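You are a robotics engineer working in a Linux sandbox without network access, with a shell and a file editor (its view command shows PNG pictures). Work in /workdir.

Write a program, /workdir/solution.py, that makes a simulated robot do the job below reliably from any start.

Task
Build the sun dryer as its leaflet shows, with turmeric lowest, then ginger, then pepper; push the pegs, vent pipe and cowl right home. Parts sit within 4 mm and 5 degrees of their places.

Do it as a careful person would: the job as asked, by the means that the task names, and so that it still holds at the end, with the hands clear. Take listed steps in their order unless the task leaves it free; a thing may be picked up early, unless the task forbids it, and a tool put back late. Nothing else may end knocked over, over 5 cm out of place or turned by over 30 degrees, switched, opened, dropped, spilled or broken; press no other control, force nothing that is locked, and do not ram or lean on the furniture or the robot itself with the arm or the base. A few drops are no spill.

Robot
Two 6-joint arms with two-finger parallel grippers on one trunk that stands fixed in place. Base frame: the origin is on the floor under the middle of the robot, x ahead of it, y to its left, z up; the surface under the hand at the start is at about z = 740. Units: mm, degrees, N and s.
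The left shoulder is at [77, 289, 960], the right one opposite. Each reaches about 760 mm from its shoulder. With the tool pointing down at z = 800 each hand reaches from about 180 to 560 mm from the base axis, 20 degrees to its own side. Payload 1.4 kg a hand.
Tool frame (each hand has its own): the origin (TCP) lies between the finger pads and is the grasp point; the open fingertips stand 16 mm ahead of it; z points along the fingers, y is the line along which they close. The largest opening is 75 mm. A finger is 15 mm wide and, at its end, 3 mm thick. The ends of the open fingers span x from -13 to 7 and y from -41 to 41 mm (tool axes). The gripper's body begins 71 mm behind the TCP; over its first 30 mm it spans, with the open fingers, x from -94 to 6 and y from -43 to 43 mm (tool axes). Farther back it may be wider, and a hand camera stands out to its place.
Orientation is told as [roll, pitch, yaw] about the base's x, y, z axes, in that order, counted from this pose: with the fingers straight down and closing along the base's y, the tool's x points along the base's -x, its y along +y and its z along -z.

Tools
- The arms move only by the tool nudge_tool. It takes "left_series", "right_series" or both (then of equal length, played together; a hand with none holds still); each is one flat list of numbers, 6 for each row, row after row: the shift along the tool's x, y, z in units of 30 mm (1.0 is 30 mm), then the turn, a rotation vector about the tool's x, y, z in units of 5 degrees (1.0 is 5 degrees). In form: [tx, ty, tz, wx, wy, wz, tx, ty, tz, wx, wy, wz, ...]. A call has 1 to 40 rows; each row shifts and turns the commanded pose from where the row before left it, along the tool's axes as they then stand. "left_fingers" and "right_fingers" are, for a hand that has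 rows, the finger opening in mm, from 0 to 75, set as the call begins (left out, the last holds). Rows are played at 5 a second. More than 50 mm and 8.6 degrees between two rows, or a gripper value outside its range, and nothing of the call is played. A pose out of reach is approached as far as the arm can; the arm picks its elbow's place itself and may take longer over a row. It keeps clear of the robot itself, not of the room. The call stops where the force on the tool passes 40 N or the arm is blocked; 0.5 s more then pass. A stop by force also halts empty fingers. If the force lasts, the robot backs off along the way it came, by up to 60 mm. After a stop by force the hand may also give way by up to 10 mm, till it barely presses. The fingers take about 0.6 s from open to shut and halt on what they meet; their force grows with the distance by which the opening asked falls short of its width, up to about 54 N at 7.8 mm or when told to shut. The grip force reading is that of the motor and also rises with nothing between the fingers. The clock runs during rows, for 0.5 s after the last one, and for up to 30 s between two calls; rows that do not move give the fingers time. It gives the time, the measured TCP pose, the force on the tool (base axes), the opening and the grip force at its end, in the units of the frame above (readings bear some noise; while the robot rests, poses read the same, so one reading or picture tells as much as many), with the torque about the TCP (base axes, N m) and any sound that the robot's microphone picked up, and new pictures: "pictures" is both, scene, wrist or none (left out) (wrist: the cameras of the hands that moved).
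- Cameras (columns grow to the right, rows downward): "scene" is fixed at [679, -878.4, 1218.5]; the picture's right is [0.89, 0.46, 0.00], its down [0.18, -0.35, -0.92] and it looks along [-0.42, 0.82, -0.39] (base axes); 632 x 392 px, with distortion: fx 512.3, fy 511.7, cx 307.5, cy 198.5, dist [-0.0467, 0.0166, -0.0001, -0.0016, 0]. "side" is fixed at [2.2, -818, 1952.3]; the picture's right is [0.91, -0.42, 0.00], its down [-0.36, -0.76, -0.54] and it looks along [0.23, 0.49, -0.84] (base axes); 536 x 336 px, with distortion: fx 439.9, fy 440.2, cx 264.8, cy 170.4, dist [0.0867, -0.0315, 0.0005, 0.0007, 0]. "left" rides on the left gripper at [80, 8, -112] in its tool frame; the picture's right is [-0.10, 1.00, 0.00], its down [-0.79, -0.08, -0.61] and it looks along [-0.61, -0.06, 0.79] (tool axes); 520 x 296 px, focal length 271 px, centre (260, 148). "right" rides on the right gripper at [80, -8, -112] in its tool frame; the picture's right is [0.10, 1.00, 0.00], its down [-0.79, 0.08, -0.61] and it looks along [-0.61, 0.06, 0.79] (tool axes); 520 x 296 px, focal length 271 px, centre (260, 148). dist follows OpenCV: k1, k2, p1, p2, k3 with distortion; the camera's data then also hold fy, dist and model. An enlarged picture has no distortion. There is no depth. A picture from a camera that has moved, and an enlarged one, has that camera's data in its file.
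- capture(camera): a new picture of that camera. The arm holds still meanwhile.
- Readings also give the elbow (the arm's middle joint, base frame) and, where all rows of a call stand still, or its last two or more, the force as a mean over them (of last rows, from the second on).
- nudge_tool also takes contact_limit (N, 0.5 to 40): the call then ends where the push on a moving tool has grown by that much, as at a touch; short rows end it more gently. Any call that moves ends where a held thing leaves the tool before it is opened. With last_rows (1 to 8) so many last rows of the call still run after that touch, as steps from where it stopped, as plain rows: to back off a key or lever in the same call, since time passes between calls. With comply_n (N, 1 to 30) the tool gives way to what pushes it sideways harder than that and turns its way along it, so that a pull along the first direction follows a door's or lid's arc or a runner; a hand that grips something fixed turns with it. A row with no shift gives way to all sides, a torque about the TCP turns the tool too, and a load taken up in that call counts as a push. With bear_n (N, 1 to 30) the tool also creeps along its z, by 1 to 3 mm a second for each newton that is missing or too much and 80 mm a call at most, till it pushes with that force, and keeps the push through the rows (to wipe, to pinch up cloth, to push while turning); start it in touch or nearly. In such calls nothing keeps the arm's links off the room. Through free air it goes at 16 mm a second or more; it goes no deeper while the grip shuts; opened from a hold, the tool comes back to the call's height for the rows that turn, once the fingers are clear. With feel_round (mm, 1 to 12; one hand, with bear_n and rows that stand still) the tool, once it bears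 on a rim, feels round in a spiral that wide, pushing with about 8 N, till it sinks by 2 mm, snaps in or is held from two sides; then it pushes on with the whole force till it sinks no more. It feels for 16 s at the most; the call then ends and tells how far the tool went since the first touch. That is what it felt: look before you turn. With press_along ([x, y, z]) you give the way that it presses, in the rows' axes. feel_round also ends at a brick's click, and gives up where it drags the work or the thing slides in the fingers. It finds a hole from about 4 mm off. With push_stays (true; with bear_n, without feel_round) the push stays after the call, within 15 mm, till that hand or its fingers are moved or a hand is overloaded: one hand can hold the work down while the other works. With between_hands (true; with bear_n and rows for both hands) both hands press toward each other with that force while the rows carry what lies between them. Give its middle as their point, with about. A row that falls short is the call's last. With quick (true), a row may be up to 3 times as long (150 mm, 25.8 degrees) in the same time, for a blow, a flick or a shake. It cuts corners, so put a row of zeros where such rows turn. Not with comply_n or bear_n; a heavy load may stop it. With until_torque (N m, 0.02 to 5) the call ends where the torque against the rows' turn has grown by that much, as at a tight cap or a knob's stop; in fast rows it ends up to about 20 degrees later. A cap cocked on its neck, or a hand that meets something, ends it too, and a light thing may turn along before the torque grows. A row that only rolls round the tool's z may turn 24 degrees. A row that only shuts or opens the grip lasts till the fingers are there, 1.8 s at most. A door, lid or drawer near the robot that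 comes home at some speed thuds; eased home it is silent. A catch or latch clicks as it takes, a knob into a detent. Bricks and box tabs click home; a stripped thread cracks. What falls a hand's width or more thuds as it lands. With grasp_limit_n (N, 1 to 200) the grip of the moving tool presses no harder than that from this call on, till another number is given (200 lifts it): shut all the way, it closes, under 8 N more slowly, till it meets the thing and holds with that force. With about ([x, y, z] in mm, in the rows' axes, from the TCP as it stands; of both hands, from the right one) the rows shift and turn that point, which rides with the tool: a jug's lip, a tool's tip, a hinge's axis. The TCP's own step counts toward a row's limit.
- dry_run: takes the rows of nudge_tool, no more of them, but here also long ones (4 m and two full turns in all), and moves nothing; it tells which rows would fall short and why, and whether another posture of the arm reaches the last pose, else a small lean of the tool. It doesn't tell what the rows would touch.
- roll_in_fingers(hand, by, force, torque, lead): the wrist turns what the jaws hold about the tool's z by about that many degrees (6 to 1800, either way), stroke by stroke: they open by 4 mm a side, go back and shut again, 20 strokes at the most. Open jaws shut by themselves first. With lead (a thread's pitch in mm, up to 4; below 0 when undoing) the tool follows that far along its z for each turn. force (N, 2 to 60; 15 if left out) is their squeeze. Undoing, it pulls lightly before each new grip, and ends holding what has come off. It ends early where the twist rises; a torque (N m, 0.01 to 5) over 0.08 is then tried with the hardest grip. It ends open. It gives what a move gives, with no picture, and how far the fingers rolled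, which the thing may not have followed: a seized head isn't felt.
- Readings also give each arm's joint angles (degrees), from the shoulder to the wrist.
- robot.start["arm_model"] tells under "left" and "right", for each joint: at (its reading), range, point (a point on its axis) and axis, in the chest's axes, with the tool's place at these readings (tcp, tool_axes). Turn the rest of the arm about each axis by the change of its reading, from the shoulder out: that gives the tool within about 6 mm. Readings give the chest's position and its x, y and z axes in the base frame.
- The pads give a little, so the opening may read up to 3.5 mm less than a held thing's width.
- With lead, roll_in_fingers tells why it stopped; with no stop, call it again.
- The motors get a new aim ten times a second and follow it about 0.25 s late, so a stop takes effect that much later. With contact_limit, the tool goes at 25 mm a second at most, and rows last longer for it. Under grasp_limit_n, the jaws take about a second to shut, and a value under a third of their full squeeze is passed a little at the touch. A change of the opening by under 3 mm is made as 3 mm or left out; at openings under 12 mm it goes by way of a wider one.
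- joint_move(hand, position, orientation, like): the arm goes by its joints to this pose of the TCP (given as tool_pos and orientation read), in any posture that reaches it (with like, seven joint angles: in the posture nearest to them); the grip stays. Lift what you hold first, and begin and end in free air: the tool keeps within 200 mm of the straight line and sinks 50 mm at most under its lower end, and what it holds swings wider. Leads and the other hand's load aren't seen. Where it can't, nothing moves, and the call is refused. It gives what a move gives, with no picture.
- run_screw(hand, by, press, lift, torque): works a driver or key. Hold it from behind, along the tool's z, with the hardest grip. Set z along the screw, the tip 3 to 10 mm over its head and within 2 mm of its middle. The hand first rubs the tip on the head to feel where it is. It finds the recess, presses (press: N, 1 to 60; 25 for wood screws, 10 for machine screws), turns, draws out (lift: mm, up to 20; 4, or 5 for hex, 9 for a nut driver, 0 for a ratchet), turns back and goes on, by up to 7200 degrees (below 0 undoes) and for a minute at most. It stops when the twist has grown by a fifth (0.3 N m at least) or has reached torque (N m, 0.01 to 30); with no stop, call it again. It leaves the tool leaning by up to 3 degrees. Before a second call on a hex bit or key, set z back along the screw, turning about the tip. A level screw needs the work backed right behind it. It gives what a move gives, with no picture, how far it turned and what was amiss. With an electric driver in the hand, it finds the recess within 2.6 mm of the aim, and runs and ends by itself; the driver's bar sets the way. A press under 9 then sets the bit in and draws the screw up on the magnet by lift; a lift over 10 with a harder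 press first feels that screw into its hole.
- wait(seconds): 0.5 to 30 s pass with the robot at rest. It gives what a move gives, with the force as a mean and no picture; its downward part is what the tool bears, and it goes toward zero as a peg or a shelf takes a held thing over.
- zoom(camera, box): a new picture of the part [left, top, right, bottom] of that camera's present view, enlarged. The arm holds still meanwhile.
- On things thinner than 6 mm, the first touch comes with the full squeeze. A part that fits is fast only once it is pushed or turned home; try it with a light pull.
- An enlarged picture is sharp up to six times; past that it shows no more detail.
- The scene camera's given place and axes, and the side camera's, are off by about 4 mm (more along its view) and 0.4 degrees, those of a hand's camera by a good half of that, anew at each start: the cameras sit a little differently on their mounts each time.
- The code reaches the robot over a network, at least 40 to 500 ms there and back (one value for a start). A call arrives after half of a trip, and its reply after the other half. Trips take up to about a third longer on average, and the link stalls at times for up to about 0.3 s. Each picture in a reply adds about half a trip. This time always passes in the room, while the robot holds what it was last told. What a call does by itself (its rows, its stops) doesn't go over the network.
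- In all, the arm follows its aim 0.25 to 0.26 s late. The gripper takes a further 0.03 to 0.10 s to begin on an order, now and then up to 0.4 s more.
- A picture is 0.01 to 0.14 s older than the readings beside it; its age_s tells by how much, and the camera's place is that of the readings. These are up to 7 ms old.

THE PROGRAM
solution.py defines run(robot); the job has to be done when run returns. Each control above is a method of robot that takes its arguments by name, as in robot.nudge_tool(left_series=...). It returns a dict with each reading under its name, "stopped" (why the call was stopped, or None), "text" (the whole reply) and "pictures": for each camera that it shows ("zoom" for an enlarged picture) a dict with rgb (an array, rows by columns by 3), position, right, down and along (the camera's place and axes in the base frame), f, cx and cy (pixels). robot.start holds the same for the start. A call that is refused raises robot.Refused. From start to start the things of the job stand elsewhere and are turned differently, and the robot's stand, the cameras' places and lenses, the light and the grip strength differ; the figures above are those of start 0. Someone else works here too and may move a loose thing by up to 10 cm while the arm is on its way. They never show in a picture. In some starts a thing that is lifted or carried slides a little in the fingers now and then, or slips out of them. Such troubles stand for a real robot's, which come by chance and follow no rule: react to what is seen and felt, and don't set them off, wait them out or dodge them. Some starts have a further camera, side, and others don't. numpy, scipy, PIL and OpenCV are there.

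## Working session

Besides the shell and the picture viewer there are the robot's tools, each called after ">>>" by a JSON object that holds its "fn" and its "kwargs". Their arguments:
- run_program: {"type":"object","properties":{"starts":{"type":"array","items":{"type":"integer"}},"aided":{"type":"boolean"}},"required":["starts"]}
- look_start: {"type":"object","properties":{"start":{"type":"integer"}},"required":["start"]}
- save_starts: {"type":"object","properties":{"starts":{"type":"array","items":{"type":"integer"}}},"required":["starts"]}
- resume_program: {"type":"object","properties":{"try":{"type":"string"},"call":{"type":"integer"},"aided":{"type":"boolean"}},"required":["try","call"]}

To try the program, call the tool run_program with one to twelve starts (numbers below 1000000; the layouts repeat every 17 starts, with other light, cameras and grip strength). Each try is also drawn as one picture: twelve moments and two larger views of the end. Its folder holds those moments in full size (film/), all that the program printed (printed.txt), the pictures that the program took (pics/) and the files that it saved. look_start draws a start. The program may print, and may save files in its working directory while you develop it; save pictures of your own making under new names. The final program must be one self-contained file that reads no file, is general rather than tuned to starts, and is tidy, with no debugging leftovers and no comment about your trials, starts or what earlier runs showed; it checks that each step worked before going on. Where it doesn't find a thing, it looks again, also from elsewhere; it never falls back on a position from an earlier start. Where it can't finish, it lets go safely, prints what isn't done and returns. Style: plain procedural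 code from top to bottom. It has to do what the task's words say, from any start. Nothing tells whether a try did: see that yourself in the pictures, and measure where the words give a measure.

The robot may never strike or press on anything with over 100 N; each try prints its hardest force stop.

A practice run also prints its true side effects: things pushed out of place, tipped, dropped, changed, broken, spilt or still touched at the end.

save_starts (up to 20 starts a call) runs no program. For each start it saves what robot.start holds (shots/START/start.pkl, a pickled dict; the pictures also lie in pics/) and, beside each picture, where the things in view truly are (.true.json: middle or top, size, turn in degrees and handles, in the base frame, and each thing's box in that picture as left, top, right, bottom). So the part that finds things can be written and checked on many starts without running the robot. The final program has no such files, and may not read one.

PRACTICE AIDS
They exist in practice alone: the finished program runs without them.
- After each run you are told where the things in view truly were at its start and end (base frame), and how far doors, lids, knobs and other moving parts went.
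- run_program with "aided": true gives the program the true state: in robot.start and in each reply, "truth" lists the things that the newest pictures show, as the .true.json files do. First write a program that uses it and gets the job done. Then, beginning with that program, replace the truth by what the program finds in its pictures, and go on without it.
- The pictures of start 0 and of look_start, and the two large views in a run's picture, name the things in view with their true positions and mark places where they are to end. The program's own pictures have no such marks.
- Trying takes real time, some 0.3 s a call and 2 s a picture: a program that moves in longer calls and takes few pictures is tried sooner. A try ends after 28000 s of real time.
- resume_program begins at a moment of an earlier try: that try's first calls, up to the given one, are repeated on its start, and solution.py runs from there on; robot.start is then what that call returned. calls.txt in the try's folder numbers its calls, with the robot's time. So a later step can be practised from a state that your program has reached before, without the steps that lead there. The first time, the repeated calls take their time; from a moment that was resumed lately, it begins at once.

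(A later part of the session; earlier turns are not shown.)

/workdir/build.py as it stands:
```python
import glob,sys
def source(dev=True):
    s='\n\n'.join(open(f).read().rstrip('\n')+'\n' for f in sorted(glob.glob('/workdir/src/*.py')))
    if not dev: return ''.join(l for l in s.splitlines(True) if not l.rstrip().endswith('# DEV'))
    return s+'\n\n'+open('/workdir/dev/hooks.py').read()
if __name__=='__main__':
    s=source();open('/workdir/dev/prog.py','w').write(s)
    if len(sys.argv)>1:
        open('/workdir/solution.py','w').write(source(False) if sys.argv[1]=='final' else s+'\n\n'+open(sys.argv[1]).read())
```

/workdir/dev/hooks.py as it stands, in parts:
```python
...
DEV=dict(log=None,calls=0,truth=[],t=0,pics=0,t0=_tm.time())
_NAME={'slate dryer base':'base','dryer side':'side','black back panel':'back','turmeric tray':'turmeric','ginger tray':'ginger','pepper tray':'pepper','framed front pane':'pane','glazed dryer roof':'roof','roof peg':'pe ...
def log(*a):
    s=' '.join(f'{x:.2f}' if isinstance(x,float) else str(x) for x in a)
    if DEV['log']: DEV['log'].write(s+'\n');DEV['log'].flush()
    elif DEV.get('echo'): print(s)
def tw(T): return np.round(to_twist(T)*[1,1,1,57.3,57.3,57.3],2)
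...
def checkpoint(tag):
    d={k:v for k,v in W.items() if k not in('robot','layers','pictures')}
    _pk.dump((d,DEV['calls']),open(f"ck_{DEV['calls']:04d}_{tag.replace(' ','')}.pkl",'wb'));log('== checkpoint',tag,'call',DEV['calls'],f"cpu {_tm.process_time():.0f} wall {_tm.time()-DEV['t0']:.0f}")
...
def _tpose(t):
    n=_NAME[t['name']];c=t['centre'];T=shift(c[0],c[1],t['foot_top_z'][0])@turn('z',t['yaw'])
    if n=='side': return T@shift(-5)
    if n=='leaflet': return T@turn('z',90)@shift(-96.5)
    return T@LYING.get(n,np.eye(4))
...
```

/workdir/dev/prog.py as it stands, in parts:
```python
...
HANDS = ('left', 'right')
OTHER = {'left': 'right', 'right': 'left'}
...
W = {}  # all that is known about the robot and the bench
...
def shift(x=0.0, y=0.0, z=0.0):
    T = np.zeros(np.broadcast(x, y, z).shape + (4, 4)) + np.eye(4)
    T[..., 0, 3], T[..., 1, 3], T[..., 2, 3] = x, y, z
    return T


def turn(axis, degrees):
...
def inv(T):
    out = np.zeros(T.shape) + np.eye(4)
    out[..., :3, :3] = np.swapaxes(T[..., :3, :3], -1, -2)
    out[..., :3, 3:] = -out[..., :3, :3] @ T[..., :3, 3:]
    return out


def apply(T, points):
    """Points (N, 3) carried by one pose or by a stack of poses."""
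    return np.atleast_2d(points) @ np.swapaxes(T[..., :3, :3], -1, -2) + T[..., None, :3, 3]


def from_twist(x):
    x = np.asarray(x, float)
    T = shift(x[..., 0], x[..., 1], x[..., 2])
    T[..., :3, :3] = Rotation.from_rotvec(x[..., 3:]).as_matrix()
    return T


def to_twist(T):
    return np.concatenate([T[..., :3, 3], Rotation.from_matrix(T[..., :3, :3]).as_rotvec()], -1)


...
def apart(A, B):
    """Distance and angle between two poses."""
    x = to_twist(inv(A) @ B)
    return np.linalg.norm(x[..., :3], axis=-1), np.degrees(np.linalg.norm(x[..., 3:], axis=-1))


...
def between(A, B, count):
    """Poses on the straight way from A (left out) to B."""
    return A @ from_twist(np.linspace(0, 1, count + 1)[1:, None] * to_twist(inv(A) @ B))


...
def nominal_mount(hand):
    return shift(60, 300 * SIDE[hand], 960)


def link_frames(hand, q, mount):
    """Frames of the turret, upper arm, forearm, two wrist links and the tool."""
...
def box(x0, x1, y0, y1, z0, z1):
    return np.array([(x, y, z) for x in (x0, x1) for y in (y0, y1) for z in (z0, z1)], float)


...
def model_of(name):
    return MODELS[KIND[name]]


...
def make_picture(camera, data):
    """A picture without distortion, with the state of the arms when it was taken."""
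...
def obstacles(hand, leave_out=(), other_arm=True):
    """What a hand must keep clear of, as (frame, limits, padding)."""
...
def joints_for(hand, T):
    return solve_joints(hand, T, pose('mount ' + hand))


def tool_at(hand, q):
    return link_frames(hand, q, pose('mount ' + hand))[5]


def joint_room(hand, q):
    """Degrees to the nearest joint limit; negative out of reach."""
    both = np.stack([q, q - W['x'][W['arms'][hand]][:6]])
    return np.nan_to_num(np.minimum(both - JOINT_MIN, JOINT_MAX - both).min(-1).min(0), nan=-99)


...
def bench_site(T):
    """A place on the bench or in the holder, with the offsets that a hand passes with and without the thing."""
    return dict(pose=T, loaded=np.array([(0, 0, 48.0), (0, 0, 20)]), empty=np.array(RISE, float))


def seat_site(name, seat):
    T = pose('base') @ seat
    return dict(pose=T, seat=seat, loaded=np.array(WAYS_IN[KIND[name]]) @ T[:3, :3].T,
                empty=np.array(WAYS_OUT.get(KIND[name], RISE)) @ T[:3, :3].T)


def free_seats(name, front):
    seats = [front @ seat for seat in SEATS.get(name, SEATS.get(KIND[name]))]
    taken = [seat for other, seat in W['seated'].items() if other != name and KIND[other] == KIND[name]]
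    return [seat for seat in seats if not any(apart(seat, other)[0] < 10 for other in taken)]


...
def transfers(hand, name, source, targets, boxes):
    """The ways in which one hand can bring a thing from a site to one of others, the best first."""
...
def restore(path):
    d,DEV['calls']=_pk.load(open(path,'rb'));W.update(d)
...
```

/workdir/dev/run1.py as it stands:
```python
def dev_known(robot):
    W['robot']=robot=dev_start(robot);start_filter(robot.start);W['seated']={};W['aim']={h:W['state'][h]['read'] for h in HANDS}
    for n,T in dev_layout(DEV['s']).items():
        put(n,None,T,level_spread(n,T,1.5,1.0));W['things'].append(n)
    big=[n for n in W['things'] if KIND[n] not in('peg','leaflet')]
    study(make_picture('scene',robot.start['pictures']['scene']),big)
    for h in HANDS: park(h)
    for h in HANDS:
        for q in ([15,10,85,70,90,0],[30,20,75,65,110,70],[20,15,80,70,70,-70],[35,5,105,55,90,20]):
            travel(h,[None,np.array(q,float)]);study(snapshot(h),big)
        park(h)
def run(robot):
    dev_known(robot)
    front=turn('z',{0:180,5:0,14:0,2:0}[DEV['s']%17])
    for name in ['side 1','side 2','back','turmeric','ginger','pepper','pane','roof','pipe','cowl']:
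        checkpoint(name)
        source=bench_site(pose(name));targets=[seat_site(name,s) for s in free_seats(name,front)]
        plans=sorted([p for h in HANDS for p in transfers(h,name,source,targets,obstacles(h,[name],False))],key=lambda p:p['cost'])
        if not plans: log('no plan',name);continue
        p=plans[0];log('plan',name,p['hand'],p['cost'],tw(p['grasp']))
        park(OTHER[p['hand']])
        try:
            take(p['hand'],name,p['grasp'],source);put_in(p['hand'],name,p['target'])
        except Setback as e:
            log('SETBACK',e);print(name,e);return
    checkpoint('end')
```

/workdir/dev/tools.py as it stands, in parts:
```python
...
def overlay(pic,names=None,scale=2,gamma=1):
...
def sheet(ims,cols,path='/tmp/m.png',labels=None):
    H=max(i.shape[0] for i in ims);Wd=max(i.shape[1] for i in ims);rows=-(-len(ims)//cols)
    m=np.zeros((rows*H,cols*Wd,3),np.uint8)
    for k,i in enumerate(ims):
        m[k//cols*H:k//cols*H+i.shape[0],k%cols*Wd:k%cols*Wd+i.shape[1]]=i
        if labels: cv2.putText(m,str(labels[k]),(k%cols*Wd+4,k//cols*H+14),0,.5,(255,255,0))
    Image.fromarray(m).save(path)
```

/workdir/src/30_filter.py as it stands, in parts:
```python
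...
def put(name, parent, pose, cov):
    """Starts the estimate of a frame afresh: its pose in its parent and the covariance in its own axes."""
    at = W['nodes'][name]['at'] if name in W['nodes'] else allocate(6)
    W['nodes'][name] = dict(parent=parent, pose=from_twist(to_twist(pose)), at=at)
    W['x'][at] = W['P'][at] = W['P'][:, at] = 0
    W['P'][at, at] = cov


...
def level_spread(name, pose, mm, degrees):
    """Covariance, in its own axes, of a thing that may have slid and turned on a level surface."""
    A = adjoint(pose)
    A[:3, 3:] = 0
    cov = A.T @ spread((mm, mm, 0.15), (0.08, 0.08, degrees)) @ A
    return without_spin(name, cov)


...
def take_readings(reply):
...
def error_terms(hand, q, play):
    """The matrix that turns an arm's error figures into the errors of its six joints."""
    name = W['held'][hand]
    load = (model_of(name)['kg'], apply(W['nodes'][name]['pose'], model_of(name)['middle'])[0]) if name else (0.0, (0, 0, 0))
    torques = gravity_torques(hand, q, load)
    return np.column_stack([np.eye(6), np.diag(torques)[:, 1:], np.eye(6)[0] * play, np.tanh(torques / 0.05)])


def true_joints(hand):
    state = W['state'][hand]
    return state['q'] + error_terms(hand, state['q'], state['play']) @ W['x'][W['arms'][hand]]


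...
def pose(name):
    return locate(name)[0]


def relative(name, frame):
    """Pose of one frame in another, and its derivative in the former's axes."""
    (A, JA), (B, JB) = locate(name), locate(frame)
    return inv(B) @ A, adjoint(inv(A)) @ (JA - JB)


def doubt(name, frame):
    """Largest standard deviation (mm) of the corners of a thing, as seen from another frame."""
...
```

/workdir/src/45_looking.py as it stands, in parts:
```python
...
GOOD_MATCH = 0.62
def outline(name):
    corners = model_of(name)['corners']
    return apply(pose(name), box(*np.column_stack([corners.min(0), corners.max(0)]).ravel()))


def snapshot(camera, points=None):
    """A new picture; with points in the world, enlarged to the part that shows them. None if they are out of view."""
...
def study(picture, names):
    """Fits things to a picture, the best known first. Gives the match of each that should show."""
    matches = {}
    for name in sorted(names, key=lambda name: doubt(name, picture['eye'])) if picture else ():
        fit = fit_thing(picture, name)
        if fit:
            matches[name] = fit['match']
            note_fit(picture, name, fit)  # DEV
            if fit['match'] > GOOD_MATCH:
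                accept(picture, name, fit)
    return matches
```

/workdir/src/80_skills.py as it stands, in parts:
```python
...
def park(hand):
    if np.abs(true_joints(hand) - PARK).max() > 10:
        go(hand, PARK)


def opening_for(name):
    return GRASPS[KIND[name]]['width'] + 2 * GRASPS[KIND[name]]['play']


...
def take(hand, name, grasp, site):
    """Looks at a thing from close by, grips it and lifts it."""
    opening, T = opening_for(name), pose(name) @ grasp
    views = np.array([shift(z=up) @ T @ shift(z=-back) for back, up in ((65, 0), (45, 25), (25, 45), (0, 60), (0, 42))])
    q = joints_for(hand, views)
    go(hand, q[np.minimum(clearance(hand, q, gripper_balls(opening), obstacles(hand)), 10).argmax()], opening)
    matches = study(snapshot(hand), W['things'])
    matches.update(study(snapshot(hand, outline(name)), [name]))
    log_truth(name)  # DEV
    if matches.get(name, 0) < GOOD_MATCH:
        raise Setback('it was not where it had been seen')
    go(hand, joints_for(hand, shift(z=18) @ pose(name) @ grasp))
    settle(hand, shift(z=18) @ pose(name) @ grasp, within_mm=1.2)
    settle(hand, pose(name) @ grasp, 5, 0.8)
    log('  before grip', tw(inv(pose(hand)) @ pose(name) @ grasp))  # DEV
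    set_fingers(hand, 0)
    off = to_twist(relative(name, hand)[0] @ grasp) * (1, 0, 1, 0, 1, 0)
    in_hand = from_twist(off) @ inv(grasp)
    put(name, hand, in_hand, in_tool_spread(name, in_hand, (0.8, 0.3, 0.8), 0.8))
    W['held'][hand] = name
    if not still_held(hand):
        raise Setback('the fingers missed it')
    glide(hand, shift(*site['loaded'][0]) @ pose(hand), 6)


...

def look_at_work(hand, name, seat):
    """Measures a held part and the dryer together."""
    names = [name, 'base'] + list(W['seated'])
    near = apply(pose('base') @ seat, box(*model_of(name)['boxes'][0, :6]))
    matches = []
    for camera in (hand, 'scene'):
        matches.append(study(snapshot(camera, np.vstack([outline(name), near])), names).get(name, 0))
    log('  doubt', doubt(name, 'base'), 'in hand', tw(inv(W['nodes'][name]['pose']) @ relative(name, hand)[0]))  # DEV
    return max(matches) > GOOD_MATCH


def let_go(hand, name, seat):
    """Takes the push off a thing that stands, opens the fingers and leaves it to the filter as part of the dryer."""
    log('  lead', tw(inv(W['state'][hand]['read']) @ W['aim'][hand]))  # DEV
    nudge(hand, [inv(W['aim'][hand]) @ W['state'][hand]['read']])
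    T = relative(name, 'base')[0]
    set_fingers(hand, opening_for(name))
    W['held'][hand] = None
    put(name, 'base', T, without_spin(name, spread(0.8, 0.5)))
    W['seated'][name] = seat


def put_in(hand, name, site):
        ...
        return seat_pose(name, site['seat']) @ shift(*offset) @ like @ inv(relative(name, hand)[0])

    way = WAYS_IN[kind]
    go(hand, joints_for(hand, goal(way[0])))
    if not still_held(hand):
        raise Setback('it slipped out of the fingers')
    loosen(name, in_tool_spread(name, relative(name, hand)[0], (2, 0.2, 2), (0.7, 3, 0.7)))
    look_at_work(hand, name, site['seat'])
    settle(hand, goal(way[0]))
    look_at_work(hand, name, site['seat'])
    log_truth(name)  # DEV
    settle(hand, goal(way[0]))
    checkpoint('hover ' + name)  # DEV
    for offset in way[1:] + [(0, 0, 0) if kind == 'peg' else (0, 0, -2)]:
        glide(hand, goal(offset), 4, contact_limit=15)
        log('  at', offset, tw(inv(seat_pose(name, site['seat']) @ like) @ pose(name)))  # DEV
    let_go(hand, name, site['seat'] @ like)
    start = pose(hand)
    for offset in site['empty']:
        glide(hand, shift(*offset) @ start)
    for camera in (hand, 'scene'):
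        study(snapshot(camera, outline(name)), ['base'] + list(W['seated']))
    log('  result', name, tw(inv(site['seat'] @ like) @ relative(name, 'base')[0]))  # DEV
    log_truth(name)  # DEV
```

```bash
cd /workdir && python3 - <<'E'
import sys;sys.path.insert(0,'dev')
from tools import *
D=pickle.load(open('runs/013_start14/track.pkl','rb'))
qa=np.array([d[1] for d in D]);q=np.array([d[2] for d in D]);tag=np.array([d[0] for d in D])
da=np.diff(qa,axis=0);dm=np.diff(q,axis=0);e=(q-qa)[1:];ok=np.char.startswith(tag[1:],'step')
img=np.full((500,1500,3),255,np.uint8)
for j in range(6):
  for r,Y in enumerate((e,dm-da)):
    cx,cy=125+250*j,125+250*r
    cv2.line(img,(cx-115,cy),(cx+115,cy),(180,180,180));cv2.line(img,(cx,cy-115),(cx,cy+115),(180,180,180))
    for k in np.flatnonzero(ok):
        c=(255,0,0) if tag[k+1]=='step3slow' else (0,160,0) if tag[k+1]=='step3rest' else (0,0,255) if k<46 else (0,0,0)
        cv2.circle(img,(int(cx+np.clip(da[k,j],-1.15,1.15)*100),int(cy-Y[k,j]*120)),2,c,-1)
Image.fromarray(img).save('/tmp/m.png')
E
```

```text
(no output)
```

View /tmp/m.png

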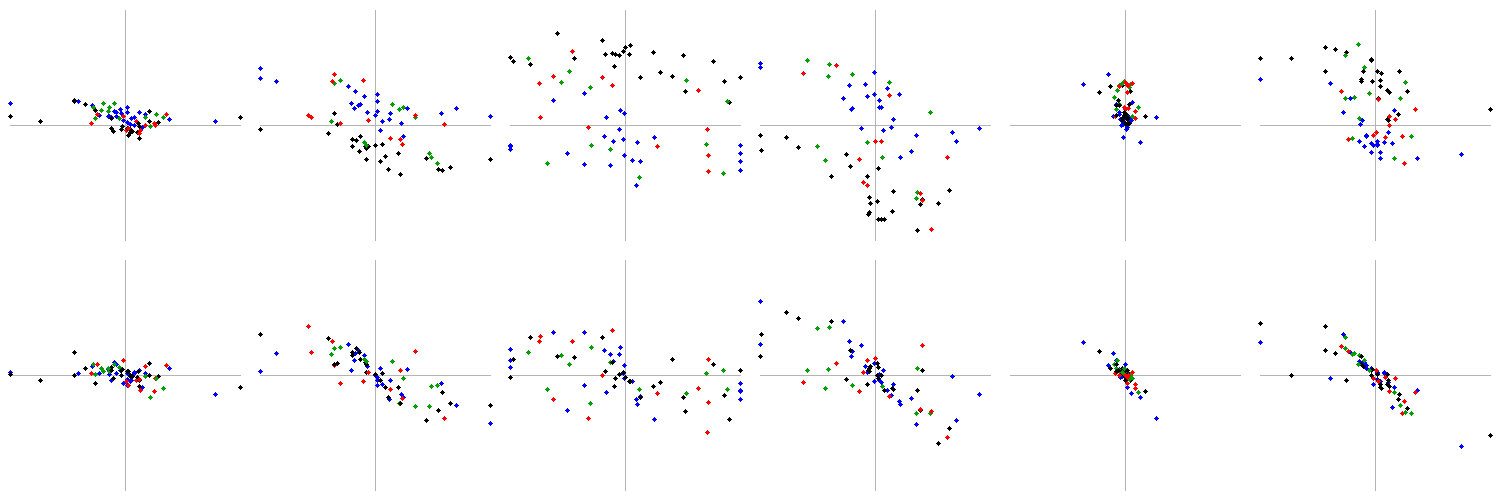

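```bash
cd /workdir && python3 - <<'E'
import sys;sys.path.insert(0,'dev')
from tools import *
D=pickle.load(open('runs/013_start14/track.pkl','rb'))
qa=np.array([d[1] for d in D]);q=np.array([d[2] for d in D]);tag=np.array([d[0] for d in D])
da=np.diff(qa,axis=0);dm=np.diff(q,axis=0);ok=np.char.startswith(tag[1:],'step')
def sim(w):
    s=np.zeros(6);R=[]
    for a,m in zip(da,dm):
        pred=(s+a)-np.clip(s+a,-w,w);R.append(m-pred)
        s=np.where(np.abs(m)>0.5,np.sign(m)*w,np.clip(s+a-m,-w,w))
    return np.array(R)
ws=np.arange(0,.7,.02);E=np.array([np.sqrt((sim(np.full(6,w))[ok]**2).mean(0)) for w in ws])
print('raw',E[0]);print('best w',ws[E.argmin(0)],E.min(0))
for w in (np.zeros(6),ws[E.argmin(0)]):
    R=sim(w);P=np.array([(link_frames('right',q[k+1],nominal_mount('right'))[5]-link_frames('right',q[k+1]-R[k],nominal_mount('right'))[5])[:3,3] for k in range(len(R))])
    print(np.sqrt((P[ok]**2).mean(0)),{str(t):np.round(np.sqrt((P[tag[1:]==t]**2).sum(1).mean()),2) for t in set(tag[1:][ok])})
for k in range(8,46): print(tag[k+1],da[k],dm[k])
E
```

```text
raw [0.07 0.18 0.19 0.24 0.08 0.18]
best w [0.04 0.16 0.1  0.24 0.34 0.26] [0.05 0.07 0.15 0.1  0.04 0.06]
[0.82 0.49 0.99] {'step1': np.float64(0.87), 'step0.5': np.float64(0.43), 'step10': np.float64(2.25), 'step4': np.float64(1.39), 'step3slow': np.float64(1.48), 'step3rest': np.float64(1.4), 'step2': np.float64(1.07)}
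[0.51 0.42 0.59] {'step1': np.float64(0.74), 'step0.5': np.float64(0.42), 'step10': np.float64(0.8), 'step4': np.float64(1.24), 'step3slow': np.float64(1.1), 'step3rest': np.float64(0.74), 'step2': np.float64(0.91)}
step0.5 [-0.04  0.01  0.08 -0.09 -0.01 -0.04] [ 0.    0.    0.02 -0.02  0.    0.  ]
step0.5 [ 0.02 -0.1   0.11 -0.01  0.01  0.02] [ 0.03  0.05 -0.09  0.09  0.1   0.04]
step0.5 [ 0.02  0.03 -0.15  0.12  0.01  0.02] [-0.01 -0.01  0.02 -0.01 -0.   -0.01]
step0.5 [ 0.06  0.03 -0.01 -0.01  0.02  0.06] [ 0.01 -0.06  0.07 -0.06 -0.08  0.01]
step0.5 [ 0.05  0.08 -0.12  0.05  0.02  0.05] [0. 0. 0. 0. 0. 0.]
step1 [-0.11 -0.07 -0.01  0.07 -0.04 -0.1 ] [0. 0. 0. 0. 0. 0.]
step1 [ 0.02 -0.19  0.16  0.04  0.01  0.02] [-0.07 -0.02 -0.02  0.04  0.01  0.03]
step1 [-0.09  0.02 -0.21  0.17 -0.03 -0.08] [0. 0. 0. 0. 0. 0.]
step1 [-0.01  0.15 -0.4   0.25 -0.   -0.01] [-0.08 -0.06 -0.04  0.01  0.02 -0.1 ]
step1 [ 0.09 -0.14  0.3  -0.14  0.03  0.09] [ 0.11 -0.02 -0.07  0.1   0.04  0.11]
step2 [-0.09  0.26 -0.04 -0.24 -0.03 -0.08] [-0.08  0.1   0.19 -0.08 -0.04 -0.03]
step2 [-0.16 -0.21 -0.    0.18 -0.05 -0.15] [-0.15 -0.09 -0.03  0.1  -0.02 -0.05]
step2 [ 0.14  0.15  0.12 -0.25  0.05  0.14] [ 0.18  0.11 -0.12  0.03  0.03  0.07]
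step2 [-0.13  0.28 -0.72  0.41 -0.05 -0.13] [-0.18  0.09 -0.36 -0.   -0.07 -0.03]
step2 [-0.26  0.05 -0.18  0.09 -0.09 -0.24] [-0.24  0.11 -0.33  0.12  0.03 -0.06]
step4 [ 0.21 -0.16 -0.58  0.77  0.07  0.2 ] [ 0.22  0.04 -0.87  0.76  0.09  0.1 ]
step4 [ 0.18  0.67 -0.41 -0.23  0.06  0.17] [ 0.07  0.6  -0.5  -0.03 -0.09 -0.1 ]
step4 [ 0.09  0.32 -1.35  1.04  0.03  0.09] [ 0.11  0.37 -1.23  0.88  0.04  0.1 ]
step4 [ 0.45 -0.24 -0.06  0.37  0.15  0.43] [ 0.5  -0.2   0.11  0.18 -0.03  0.3 ]
step4 [-0.03 -0.99  1.3  -0.32 -0.01 -0.03] [ 0.02 -0.8   1.17  0.13  0.03  0.02]
step10 [-0.33 -2.13  2.15 -0.08 -0.11 -0.31] [-0.26 -2.1   2.08 -0.06  0.06  0.02]
step10 [-1.22  0.82 -1.83  0.81 -0.42 -1.16] [-1.2   0.57 -1.76  0.43 -0.15 -0.89]
step10 [-0.46 -1.9   4.11 -2.29 -0.16 -0.44] [-0.45 -1.56  3.91 -1.67 -0.08 -0.47]
step10 [ 0.91  1.69 -1.78  0.24  0.31  0.87] [ 0.75  1.29 -1.57  0.02 -0.05  0.27]
step10 [-0.17 -0.27  2.64 -2.4  -0.06 -0.16] [-0.12 -0.02  2.51 -2.15 -0.01 -0.05]
step3rest [ 0.21  0.41 -0.15 -0.23  0.07  0.2 ] [ 0.2   0.15 -0.05 -0.31  0.04  0.05]
step3rest [-0.24  0.18 -0.77  0.56 -0.08 -0.23] [-0.19  0.29 -0.89  0.24 -0.02 -0.06]
step3rest [-0.16  0.29  0.15 -0.46 -0.05 -0.15] [-0.13  0.26  0.03 -0.06 -0.02  0.02]
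step3rest [-0.22 -0.35  0.99 -0.68 -0.08 -0.21] [-0.19 -0.12  1.02 -0.64  0.05 -0.03]
step3rest [ 0.38  0.25 -0.33  0.15  0.13  0.36] [ 0.27  0.01 -0.1  -0.03 -0.02  0.04]
step3rest [-0.31 -0.4   0.82 -0.47 -0.11 -0.3 ] [-0.23 -0.18  0.83 -0.42 -0.02  0.02]
step3slow [ 0.29 -0.41  0.84 -0.38  0.1   0.28] [ 0.16 -0.33  0.61 -0.29 -0.01 -0.04]
step3slow [ 0.01 -0.12  0.84 -0.72  0.    0.01] [-0.04 -0.17  0.97 -0.78  0.02  0.05]
step3slow [-0.01  0.69 -0.84  0.15 -0.   -0.01] [ 0.1   0.33 -0.53 -0.03  0.01 -0.04]
step3slow [ 0.11  0.15 -0.86  0.73  0.04  0.11] [ 0.07  0.03 -0.58  0.21  0.03  0.09]
step3slow [ 0.31  0.41 -0.36  0.01  0.11  0.29] [ 0.28  0.6  -0.73  0.14  0.03  0.08]
step3slow [-0.28 -0.43  0.32  0.06 -0.1  -0.27] [-0.19 -0.15  0.16  0.06 -0.08 -0.07]
arrive [-19.28  -8.83  11.24   7.71 -14.75 -89.31] [-19.42  -9.38  11.99   7.14 -14.72 -88.66]
```

```bash
cd /workdir && ls runs/011_start5/pics | sed -n '1,8p;60,90p' | tr '\n' ' '; cat runs/011_start5/pics/$(ls runs/011_start5/pics | grep zoom | grep json | grep -v true| head -1); ls runs/011_start5/*.pkl | head -30 | xargs -n1 basename | tr '\n' ' '
```

```text
000_left.json 000_left.png 000_right.json 000_right.png 000_scene.json 000_scene.png 000_side.json 000_side.png 113_zoom.png 126_zoom.json 126_zoom.png 127_zoom.json 127_zoom.png 133_zoom.json 133_zoom.png 134_zoom.json 134_zoom.png 147_zoom.json 147_zoom.png 148_zoom.json 148_zoom.png 152_left.json 152_left.png 153_zoom.json 153_zoom.png 169_zoom.json 169_zoom.png 170_zoom.json 170_zoom.png 176_zoom.json 176_zoom.png 177_zoom.json 177_zoom.png 192_zoom.json 192_zoom.png 193_zoom.json 193_zoom.png 196_left.json 196_left.png {"position": [284.1, -262.1, 1015.6], "right": [-0.1361, 0.9906, -0.0082], "down": [0.3296, 0.0531, 0.9426], "along": [0.9342,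 0.1256, -0.3337], "f": 549.7, "cx": 255.9, "cy": 300.1, "age_s": 0.027}ck_0020_side1.pkl ck_0049_hoverside1.pkl ck_0056_side2.pkl ck_0083_hoverside2.pkl ck_0090_back.pkl ck_0116_hoverback.pkl ck_0125_turmeric.pkl ck_0154_hoverturmeric.pkl ck_0165_ginger.pkl ck_0190_hoverginger.pkl ck_0201_pepper.pkl ck_0226_hoverpepper.pkl ck_0237_pane.pkl ck_0262_hoverpane.pkl ck_0271_roof.pkl 
```

```bash
cd /workdir && df -h /workdir /tmp | cat; du -sh runs/011_start5; python3 - <<'E'
import sys;sys.path.insert(0,'dev')
from tools import *
restore('runs/011_start5/ck_0116_hoverback.pkl')
ims=[]
for k,cam in ((112,'right'),(113,'scene')):
    d=json.load(open(f'runs/011_start5/pics/{k}_zoom.json'));d['rgb']=np.array(Image.open(f'runs/011_start5/pics/{k}_zoom.png').convert('RGB'))
    ims+= [cv2.resize(d['rgb'],None,fx=1.2,fy=1.2),overlay(make_picture(cam,d),scale=1.2)]
sheet(ims,2)
E
```

```text
Filesystem      Size  Used Avail Use% Mounted on
/dev/vda        252G  1.8G   80G   3% /
/dev/vda        252G  1.8G   80G   3% /
27M	runs/011_start5Traceback (most recent call last):
  File "<stdin>", line 6, in <module>
FileNotFoundError: [Errno 2] No such file or directory: 'runs/011_start5/pics/112_zoom.json'
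```

View /tmp/m.png

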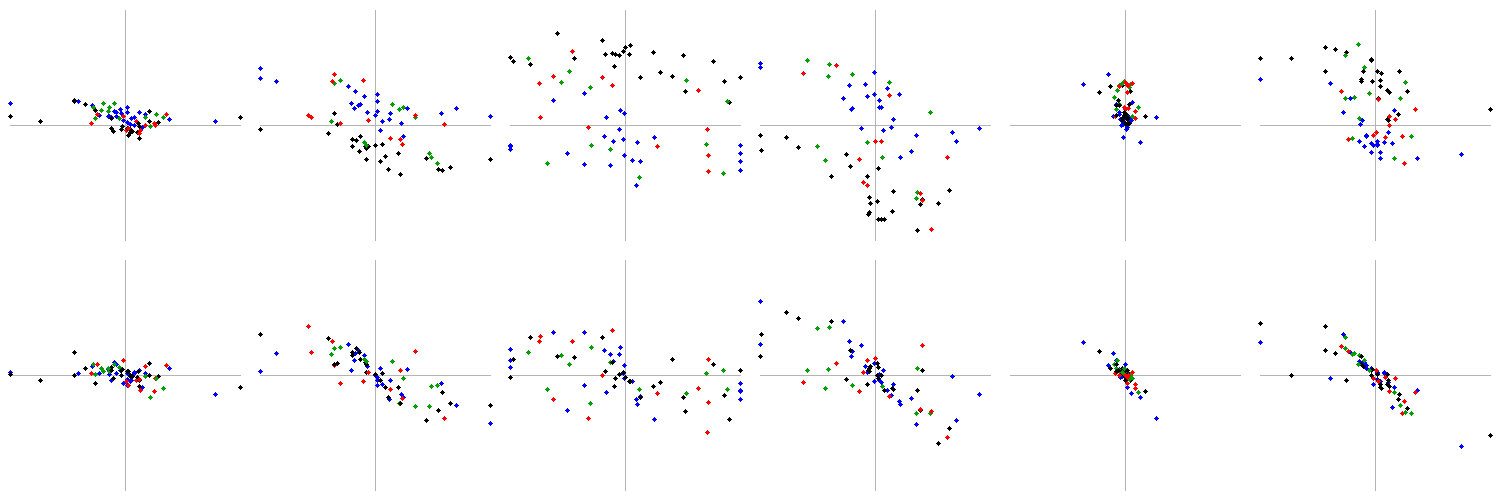

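```bash
cd /workdir && ls runs/011_start5/pics | grep "^1[01].*png" | tr '\n' ' '; sed -n 104,113p runs/011_start5/calls.txt; python3 - <<'E'
import sys;sys.path.insert(0,'dev')
from tools import *
restore('runs/011_start5/ck_0116_hoverback.pkl')
ims=[]
for f in sorted(glob.glob('runs/011_start5/pics/1[01]*_zoom.json')):
    d=json.load(open(f));d['rgb']=np.array(Image.open(f[:-4]+'png').convert('RGB'))
    cam='right' if d['rgb'].shape[1]==520 else 'scene'
    ims+= [cv2.resize(d['rgb'],None,fx=1.2,fy=1.2),overlay(make_picture(cam,d),scale=1.2)]
sheet(ims[-4:],2)
E
```

```text
108_zoom.png 109_zoom.png 112_right.png 113_zoom.png 104 154.2 s nudge_tool
105 154.2 s zoom
106 154.4 s zoom
107 155.5 s nudge_tool
108 156.3 s nudge_tool
109 157.0 s nudge_tool
110 157.8 s nudge_tool
111 157.8 s zoom
112 158.0 s zoom
113 158.9 s nudge_tool
```

View /tmp/m.png

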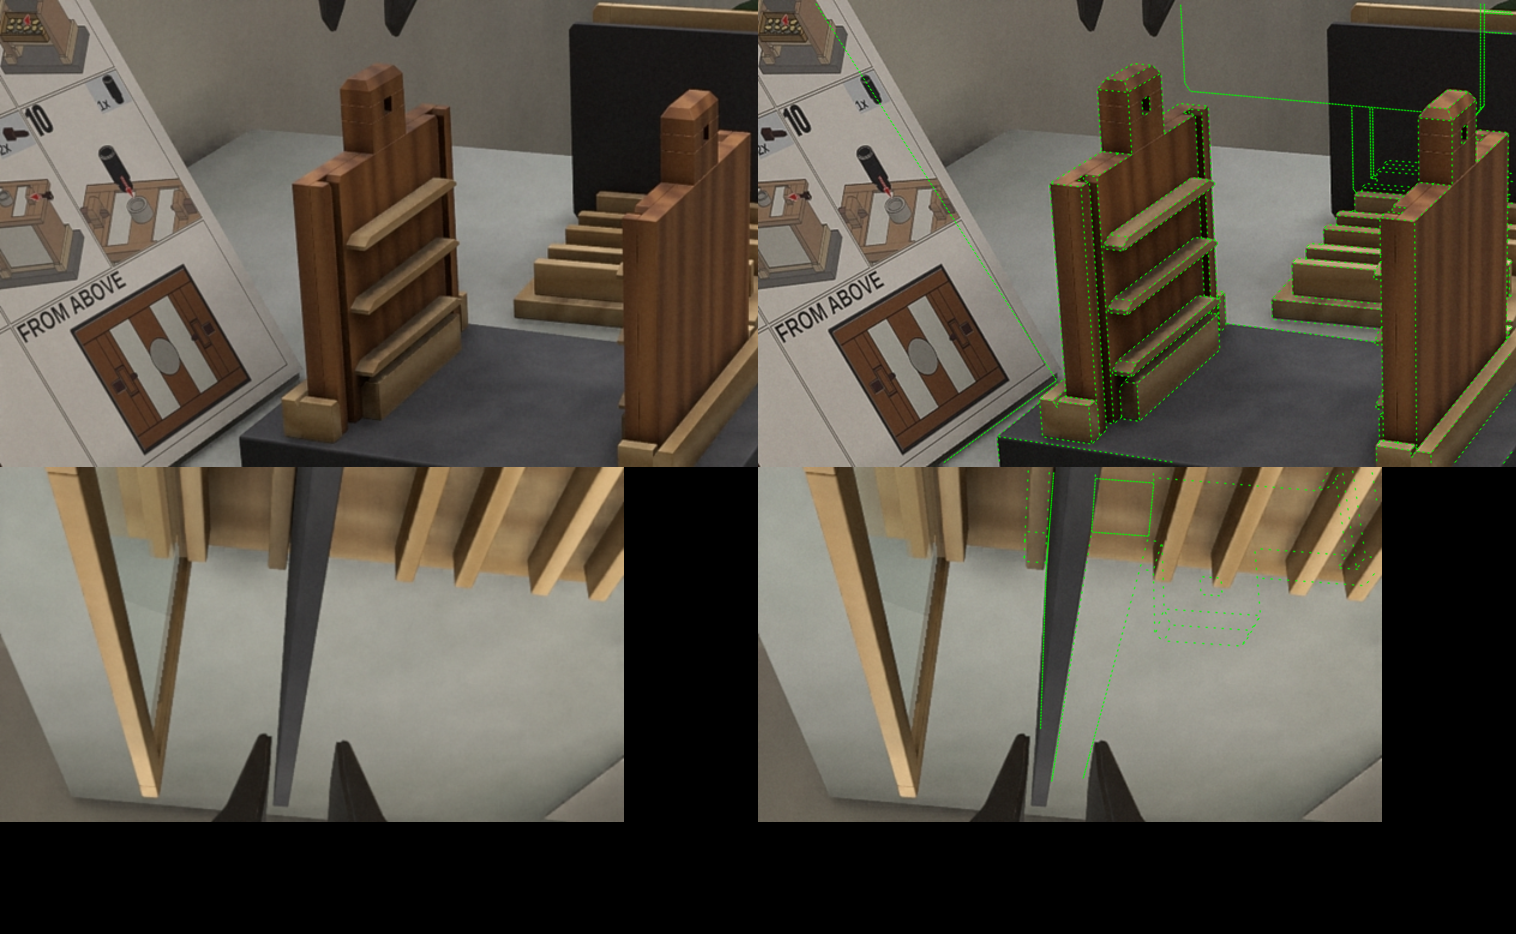

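```bash
cd /workdir && cat > src/70_motion.py <<'E'
# ---------------------------------------------------------------- moving

ROW_UNITS = np.r_[30.0, 30, 30, np.radians([5, 5, 5])]
STICTION = np.array([0.04, 0.15, 0.1, 0.24, 0.28, 0.26])  # degrees by which a moving joint trails its aim


class Setback(Exception):
    """A step did not work; its text says how."""


def control(name, **arguments):
    reply = getattr(W['robot'], name)(**arguments)
    take_readings(reply)
    return reply


def nudge(hand, steps, gap=None, **options):
    """Plays steps (poses, each in the tool's axes after the one before) and keeps track of the arm's aim."""
    rows = to_twist(np.asarray(steps)) / ROW_UNITS
    if gap is not None:
        options[hand + '_fingers'] = float(gap)
    reply = control('nudge_tool', **{hand + '_series': rows.ravel().tolist()}, **options)
    aims = [W['aim'][hand]]
    for step in from_twist(rows * ROW_UNITS):
        aims += list(between(aims[-1], aims[-1] @ step, 8))
    W['aim'][hand] = aims[apart(np.array(aims), W['state'][hand]['read'])[0].argmin() if reply['stopped'] else -1]
    return not reply['stopped']


def follow(hand, q, gap=None, **options):
    """Goes through true joint angles, one a row. Tells whether the arm got through without a stop."""
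    errors, state, last = W['x'][W['arms'][hand]], W['state'][hand], true_joints(hand)
    play, trail, aims = state['play'], W['trail'][hand], [state['q']]
    for row in q:
        moving = np.abs(row - last) > 0.04
        trail = np.where(moving, np.sign(row - last) * STICTION, trail)
        play = -np.sign(trail[0]) if moving[0] else play
        last = np.where(moving, row, last)
        aims.append(row - error_terms(hand, row - errors[:6], play) @ errors + trail - W['trail'][hand])
    poses = link_frames(hand, np.array(aims), nominal_mount(hand))[5]
    steps = inv(poses[:-1]) @ poses[1:]
    through = all(nudge(hand, steps[first:first + 40], gap, **options) for first in range(0, len(steps), 40))
    moved = W['state'][hand]['q'] - state['q']
    short = np.clip(W['trail'][hand] + aims[-1] - W['state'][hand]['q'], -STICTION, STICTION)
    W['trail'][hand] = np.where(np.abs(moved) > 0.5, trail, short)
    return through


def eased(count):
    return (1 - np.cos(np.linspace(0, np.pi, count + 1)[1:, None])) / 2


def travel(hand, path, gap=None):
    for goal in path[1:]:
        start = true_joints(hand)
        tool = tool_at(hand, np.linspace(start, goal, 21))
        mm, degrees = apart(tool[:-1], tool[1:])
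        count = int(20 * max(mm.max() / 22, degrees.max() / 4.6)) + 3
        if not follow(hand, start + (goal - start) * eased(count), gap):
            raise Setback('the arm was stopped on its way')
    W['aim'][hand] = W['state'][hand]['read']


def glide(hand, T, pace=8.0, gap=None, **options):
    """Takes the tool straight to a pose, by pace mm a row. Tells whether it got through without a stop."""
    slack = from_twist(W['x'][W['nodes'][hand]['at']])
    mm, degrees = apart(pose(hand), T)
    q = joints_for(hand, between(pose(hand), T, int(max(mm / pace, 2 * degrees / pace)) + 1) @ inv(slack))
    if joint_room(hand, q).min() < -3:
        raise Setback('a pose is out of reach')
    return follow(hand, q, gap, **options)


def miss(hand, T, points, free=(0, 0, 0)):
    """How far points that ride with the tool are from where the pose T puts them, save along a free direction."""
    errors = apply(T @ inv(pose(hand)), points) - points
    return np.linalg.norm(errors - 0.7 * np.outer(errors @ free, free), axis=1).max()


def settle(hand, T, tolerance, free=(0, 0, 1), tries=5):
    """Goes to a pose in free air and corrects what the soft joints leave."""
    for _ in range(tries):
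        name = W['held'][hand]
        points = outline(name) if name else apply(pose(hand), [(0, 0, 10), (0, 0, -30), (20, 0, 0)])
        log('  miss', miss(hand, T, points, free))  # DEV
        if miss(hand, T, points, free) < tolerance:
            break
        if not glide(hand, T, 6):
            raise Setback('the arm was stopped on its way')
    W['aim'][hand] = W['state'][hand]['read']


def set_fingers(hand, gap, **options):
    nudge(hand, [np.eye(4)] * 3, gap, **options)


def relax(hand):
    """Takes the arm's aim back to where the tool is, so that it no longer presses."""
    log('  lead', tw(inv(W['state'][hand]['read']) @ W['aim'][hand]))  # DEV
    lead = inv(W['aim'][hand]) @ W['state'][hand]['read']
    nudge(hand, [between(np.eye(4), lead, 2)[0]] * 2)
E
python3 - <<'E'
s=open('src/45_looking.py').read()
s=s.replace('''    matches = {}
    for name in sorted(''','''    matches = {}
    note_picture(picture, names)  # DEV
    for name in sorted(''')
s+='''

def study_together(pictures, name):
    """Fits one thing to several pictures, beginning with whichever leads to the best fit in all. Gives the matches."""
    before, results = (W['x'], W['P']), []
    for first in range(len(pictures)):
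        W['x'], W['P'] = before[0].copy(), before[1].copy()
        matches = [m for picture in pictures[first:] + pictures[:first] for m in study(picture, [name]).values()]
        results.append((np.sum(matches), matches, W['x'], W['P']))
        if min(matches, default=0) > 0.78:
            break
    _, matches, W['x'], W['P'] = max(results, key=lambda result: result[0], default=(0, [], *before))
    return matches
'''
open('src/45_looking.py','w').write(s)
s=open('dev/hooks.py').read()
s+='''def note_picture(picture,names):
    if not DEV['log'] or not picture or picture.get('noted'): return
    picture['noted']=1;_os.makedirs('snap',exist_ok=True)
    d={k:v for k,v in W.items() if k not in('robot','layers','pictures')}
    picture.setdefault('call',DEV['calls']);k=picture['call']
    while _os.path.exists(f'snap/{k}.pkl'): k=str(k)+'b'
    _pk.dump((d,picture,list(names)),open(f'snap/{k}.pkl','wb'));log('    snap',k)
'''
open('dev/hooks.py','w').write(s)
s=open('src/80_skills.py').read()
s=s.replace("""    settle(hand, shift(z=18) @ pose(name) @ grasp, within_mm=1.2)
    settle(hand, pose(name) @ grasp, 5, 0.8)
""","""    if study(snapshot(hand), [name]).get(name, 1) < GOOD_MATCH:
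        raise Setback('it was not where it had been seen')
    settle(hand, shift(z=18) @ pose(name) @ grasp, 1.2)
    if not glide(hand, pose(name) @ grasp, 5, contact_limit=12):
        raise Setback('the fingers met something')
    settle(hand, pose(name) @ grasp, 1.2, (0, 0, 0), 3)
""")
a=s.index('def look_at_work');b=s.index('def let_go')
s=s[:a]+'''def look_at_work(hand, name, seat):
    """Measures a held part and the dryer together."""
    near = apply(pose('base') @ seat, box(*model_of(name)['boxes'][0, :6]))
    pictures = []
    for camera in ('scene', hand):
        pictures.append(snapshot(camera, np.vstack([outline(name), near])))
        study(pictures[-1], ['base'] + list(W['seated']))
    matches = study_together(pictures, name)
    log('  doubt', doubt(name, 'base'), np.round(matches, 2), 'in hand', tw(relative(name, hand)[0] @ inv(W['nodes'][name]['pose'])))  # DEV
    return max(matches, default=0) > GOOD_MATCH


'''+s[b:]
s=s.replace("""    log('  lead', tw(inv(W['state'][hand]['read']) @ W['aim'][hand]))  # DEV
    nudge(hand, [inv(W['aim'][hand]) @ W['state'][hand]['read']])
""","    relax(hand)\n")
s=s.replace("settle(hand, goal(way[0]))","settle(hand, goal(way[0]), 1.0)")
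s=s.replace("""    for offset in way[1:] + [(0, 0, 0) if kind == 'peg' else (0, 0, -2)]:
        glide(hand, goal(offset), 4, contact_limit=15)
""","""    if kind == 'peg':  # DEV
        way = way[:2] + [(-30, 0, 0.7), (-24, 0, 0.5), (-16, 0, 0.5), (-8, 0, 0.5), (-3, 0, 0.5), (0, 0, 0.5), (3, 0, 0.5)]  # DEV
    if kind in ('pipe', 'cowl'):  # DEV
        way = way[:1] + [(0, 0, z) for z in (16, 12, 8, 4, 0, -3, -3)]  # DEV
    for offset in way[1:] + [(2, 0, 0.5) if kind == 'peg' else (0, 0, -2)]:
        glide(hand, goal(offset), 4, contact_limit=25)
""")
open('src/80_skills.py','w').write(s)
s=open('dev/run1.py').read()
s=s.replace("W['aim']={h:W['state'][h]['read'] for h in HANDS}","W['aim']={h:W['state'][h]['read'] for h in HANDS};W['trail']={h:np.zeros(6) for h in HANDS}")
a=s.index('def run(robot)')
s=s[:a]+'''def run(robot):
    dev_known(robot)
    front=turn('z',{0:180,5:0,14:0,2:0,13:0,16:0,11:0,15:180}[DEV['s']%17])
    for name in ['side 1','side 2','back','pane','roof','peg 1','peg 2','pipe','cowl']:
      for attempt in range(2):
        checkpoint(name)
        source=bench_site(pose(name));targets=[seat_site(name,s) for s in free_seats(name,front)]
        plans=sorted([p for h in HANDS for p in transfers(h,name,source,targets,obstacles(h,[name],False))],key=lambda p:p['cost'])
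        if not plans: log('no plan',name);break
        p=plans[0];log('plan',name,p['hand'],p['cost'],tw(p['grasp']));h=p['hand']
        park(OTHER[h])
        try:
            take(h,name,p['grasp'],source)
        except Setback as e:
            log('SETBACK',e);print(name,e);W['held'][h]=None;set_fingers(h,opening_for(name));glide(h,shift(z=80)@pose(h));snapshot(h)
            L=[t for t in DEV['truth'] if _NAME.get(t['name'])==name.split()[0]]
            if L:
                T=min([_tpose(t) for t in L],key=lambda T:apart(T,source['pose'])[0]);put(name,None,T,level_spread(name,T,1,1))
            continue
        try: put_in(h,name,p['target'])
        except Setback as e:
            log('SETBACK',e);print(name,e);return
        break
    checkpoint('end')
'''
open('dev/run1.py','w').write(s)
E
python3 build.py dev/run1.py
```

```text
(no output)
```

>>> {"fn": "run_program", "kwargs": {"starts": [2,5,15], "aided": true}}

```text
start 2: the program ran to its end; ended at 119 s after 62 calls; force stops 0; side effects: none; picture: runs/014_start2/film.png
truly, at the start (base frame, mm): slate dryer base middle [447.0, 26.0, 760.0], turned -93.0 degrees; dryer side middle [508.0, -221.0, 832.0], turned -97.0 degrees; dryer side middle [502.0, -270.0, 832.0], turned 83.0 degrees; black back panel middle [494.0, -335.0, 814.0], turned -7.0 degrees; turmeric tray middle [254.0, 191.0, 749.0], turned -92.0 degrees; ginger tray middle [404.0, 273.0, 749.0], turned -66.0 degrees; pepper tray middle [488.0, 483.0, 749.0], turned 107.0 degrees; framed front pane middle [487.0, -385.0, 814.0], turned -7.0 degrees; glazed dryer roof middle [302.0, -246.0, 754.0], turned -87.0 degrees; roof peg middle [309.0, 57.0, 747.0], turned -73.0 degrees; roof peg middle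 [313.0, -101.0, 747.0], turned 173.0 degrees; black vent pipe middle [541.0, 249.0, 754.0], turned 5.0 degrees; vent cowl middle [571.0, 352.0, 754.0], turned -89.0 degrees; panel holder middle [498.0, -300.0, 756.0], turned -97.0 degrees
truly, at the end (base frame, mm): slate dryer base middle [447.0, 26.0, 760.0], turned -93.0 degrees; dryer side middle [450.0, 101.0, 840.0], turned -93.0 degrees; dryer side middle [441.0, -171.0, 783.0], turned 87.0 degrees; black back panel middle [494.0, -335.0, 814.0], turned -7.0 degrees; turmeric tray middle [254.0, 191.0, 749.0], turned -92.0 degrees; ginger tray middle [404.0, 273.0, 749.0], turned -66.0 degrees; pepper tray middle [488.0, 483.0, 749.0], turned 107.0 degrees; framed front pane middle [487.0, -385.0, 814.0], turned -7.0 degrees; glazed dryer roof middle [302.0, -246.0, 754.0], turned -87.0 degrees; roof peg middle [309.0, 57.0, 747.0], turned -73.0 degrees; roof peg middle [313.0, -101.0, 747.0], turned 173.0 degrees; black vent pipe middle [541.0, 249.0, 754.0], turned 5.0 degrees; vent cowl middle [571.0, 352.0, 754.0], turned -89.0 degrees; panel holder middle [498.0, -300.0, 756.0], turned -97.0 degrees; sun dryer leaflet middle [752.0, 165.0, 873.0], turned -94.0 degrees; red handwheel middle [310.0, 625.0, 748.0], turned -90.0 degrees
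side 2 the arm was stopped on its way

start 5: the program ran to its end; ended at 357 s after 260 calls; force stops 0; side effects: none; picture: runs/014_start5/film.png
truly, at the start (base frame, mm): slate dryer base middle [448.0, -73.0, 760.0], turned 178.0 degrees; dryer side middle [448.0, -252.0, 832.0], turned -88.0 degrees; dryer side middle [449.0, -302.0, 832.0], turned 92.0 degrees; black back panel middle [452.0, -367.0, 814.0], turned 2.0 degrees; turmeric tray middle [239.0, 173.0, 749.0], turned 54.0 degrees; ginger tray middle [409.0, 202.0, 749.0], turned -90.0 degrees; pepper tray middle [289.0, 365.0, 749.0], turned 175.0 degrees; framed front pane middle [453.0, -417.0, 814.0], turned 2.0 degrees; glazed dryer roof middle [273.0, -296.0, 754.0], turned -89.0 degrees; roof peg middle [257.0, 4.0, 747.0], turned 84.0 degrees; roof peg middle [274.0, -94.0, 747.0], turned -90.0 degrees; black vent pipe middle [539.0, 102.0, 754.0], turned -69.0 degrees; vent cowl middle [524.0, 238.0, 754.0], turned -167.0 degrees; panel holder middle [450.0, -332.0, 756.0], turned -88.0 degrees; sun dryer leaflet middle [705.0, 95.0, 873.0], turned -94.0 degrees
truly, at the end (base frame, mm): slate dryer base middle [448.0, -73.0, 760.0], turned 178.0 degrees; dryer side middle [373.0, -70.0, 840.0], turned -2.0 degrees; dryer side middle [524.0, -75.0, 840.0], turned 178.0 degrees; black back panel middle [447.0, -130.0, 822.0], turned -2.0 degrees; turmeric tray middle [239.0, 173.0, 749.0], turned 54.0 degrees; ginger tray middle [409.0, 202.0, 749.0], turned -90.0 degrees; pepper tray middle [289.0, 365.0, 749.0], turned 175.0 degrees; framed front pane middle [451.0, -14.0, 822.0], turned -2.0 degrees; glazed dryer roof middle [448.0, -73.0, 899.0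], turned -2.0 degrees; roof peg middle [365.0, -70.0, 904.0], turned -3.0 degrees; roof peg middle [274.0, -94.0, 747.0], turned -90.0 degrees; black vent pipe middle [448.0, -73.0, 927.0], turned 81.0 degrees; vent cowl middle [448.0, -73.0, 960.0], turned 178.0 degrees; sun dryer leaflet middle [705.0, 95.0, 873.0], turned -94.0 degrees; panel holder middle [450.0, -332.0, 756.0], turned -88.0 degrees

start 15: the program ran to its end; ended at 334 s after 216 calls; force stops 0; side effects: none; picture: runs/014_start15/film.png
truly, at the start (base frame, mm): slate dryer base middle [489.0, 2.0, 760.0], turned 91.0 degrees; dryer side middle [491.0, -190.0, 832.0], turned -81.0 degrees; dryer side middle [499.0, -240.0, 832.0], turned 99.0 degrees; black back panel middle [509.0, -304.0, 814.0], turned 9.0 degrees; turmeric tray middle [263.0, 376.0, 749.0], turned -96.0 degrees; ginger tray middle [389.0, 282.0, 749.0], turned -92.0 degrees; pepper tray middle [458.0, 486.0, 749.0], turned -31.0 degrees; framed front pane middle [517.0, -353.0, 814.0], turned 9.0 degrees; glazed dryer roof middle [312.0, -285.0, 754.0], turned -95.0 degrees; roof peg middle [291.0, -30.0, 747.0], turned 170.0 degrees; roof peg middle [283.0, 96.0, 747.0], turned -169.0 degrees; black vent pipe middle [511.0, 269.0, 754.0], turned -151.0 degrees; vent cowl middle [496.0, 346.0, 754.0], turned -120.0 degrees; panel holder middle [504.0, -269.0, 756.0], turned -81.0 degrees; sun dryer leaflet middle [717.0, 213.0, 873.0], turned -92.0 degrees
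truly, at the end (base frame, mm): slate dryer base middle [489.0, 2.0, 760.0], turned 91.0 degrees; dryer side middle [488.0, 77.0, 840.0], turned -89.0 degrees; dryer side middle [491.0, -73.0, 840.0], turned 91.0 degrees; black back panel middle [548.0, 4.0, 822.0], turned 91.0 degrees; turmeric tray middle [263.0, 376.0, 749.0], turned -96.0 degrees; ginger tray middle [389.0, 282.0, 749.0], turned -92.0 degrees; pepper tray middle [458.0, 486.0, 749.0], turned -31.0 degrees; framed front pane middle [432.0, 1.0, 822.0], turned 91.0 degrees; glazed dryer roof middle [490.0, 1.0, 899.0], turned -89.0 degrees; roof peg middle [291.0, -30.0, 747.0], turned 170.0 degrees; roof peg middle [283.0, 96.0, 747.0], turned -169.0 degrees; black vent pipe middle [490.0, 1.0, 927.0], turned -178.0 degrees; vent cowl middle [496.0, 346.0, 754.0], turned -120.0 degrees; sun dryer leaflet middle [717.0, 213.0, 873.0], turned -92.0 degrees; press spindle middle [495.0, 645.0, 785.0], turned -90.0 degrees; red handwheel middle [310.0, 625.0, 748.0], turned -90.0 degrees
cowl it was not where it had been seen
cowl it was not where it had been seen
```

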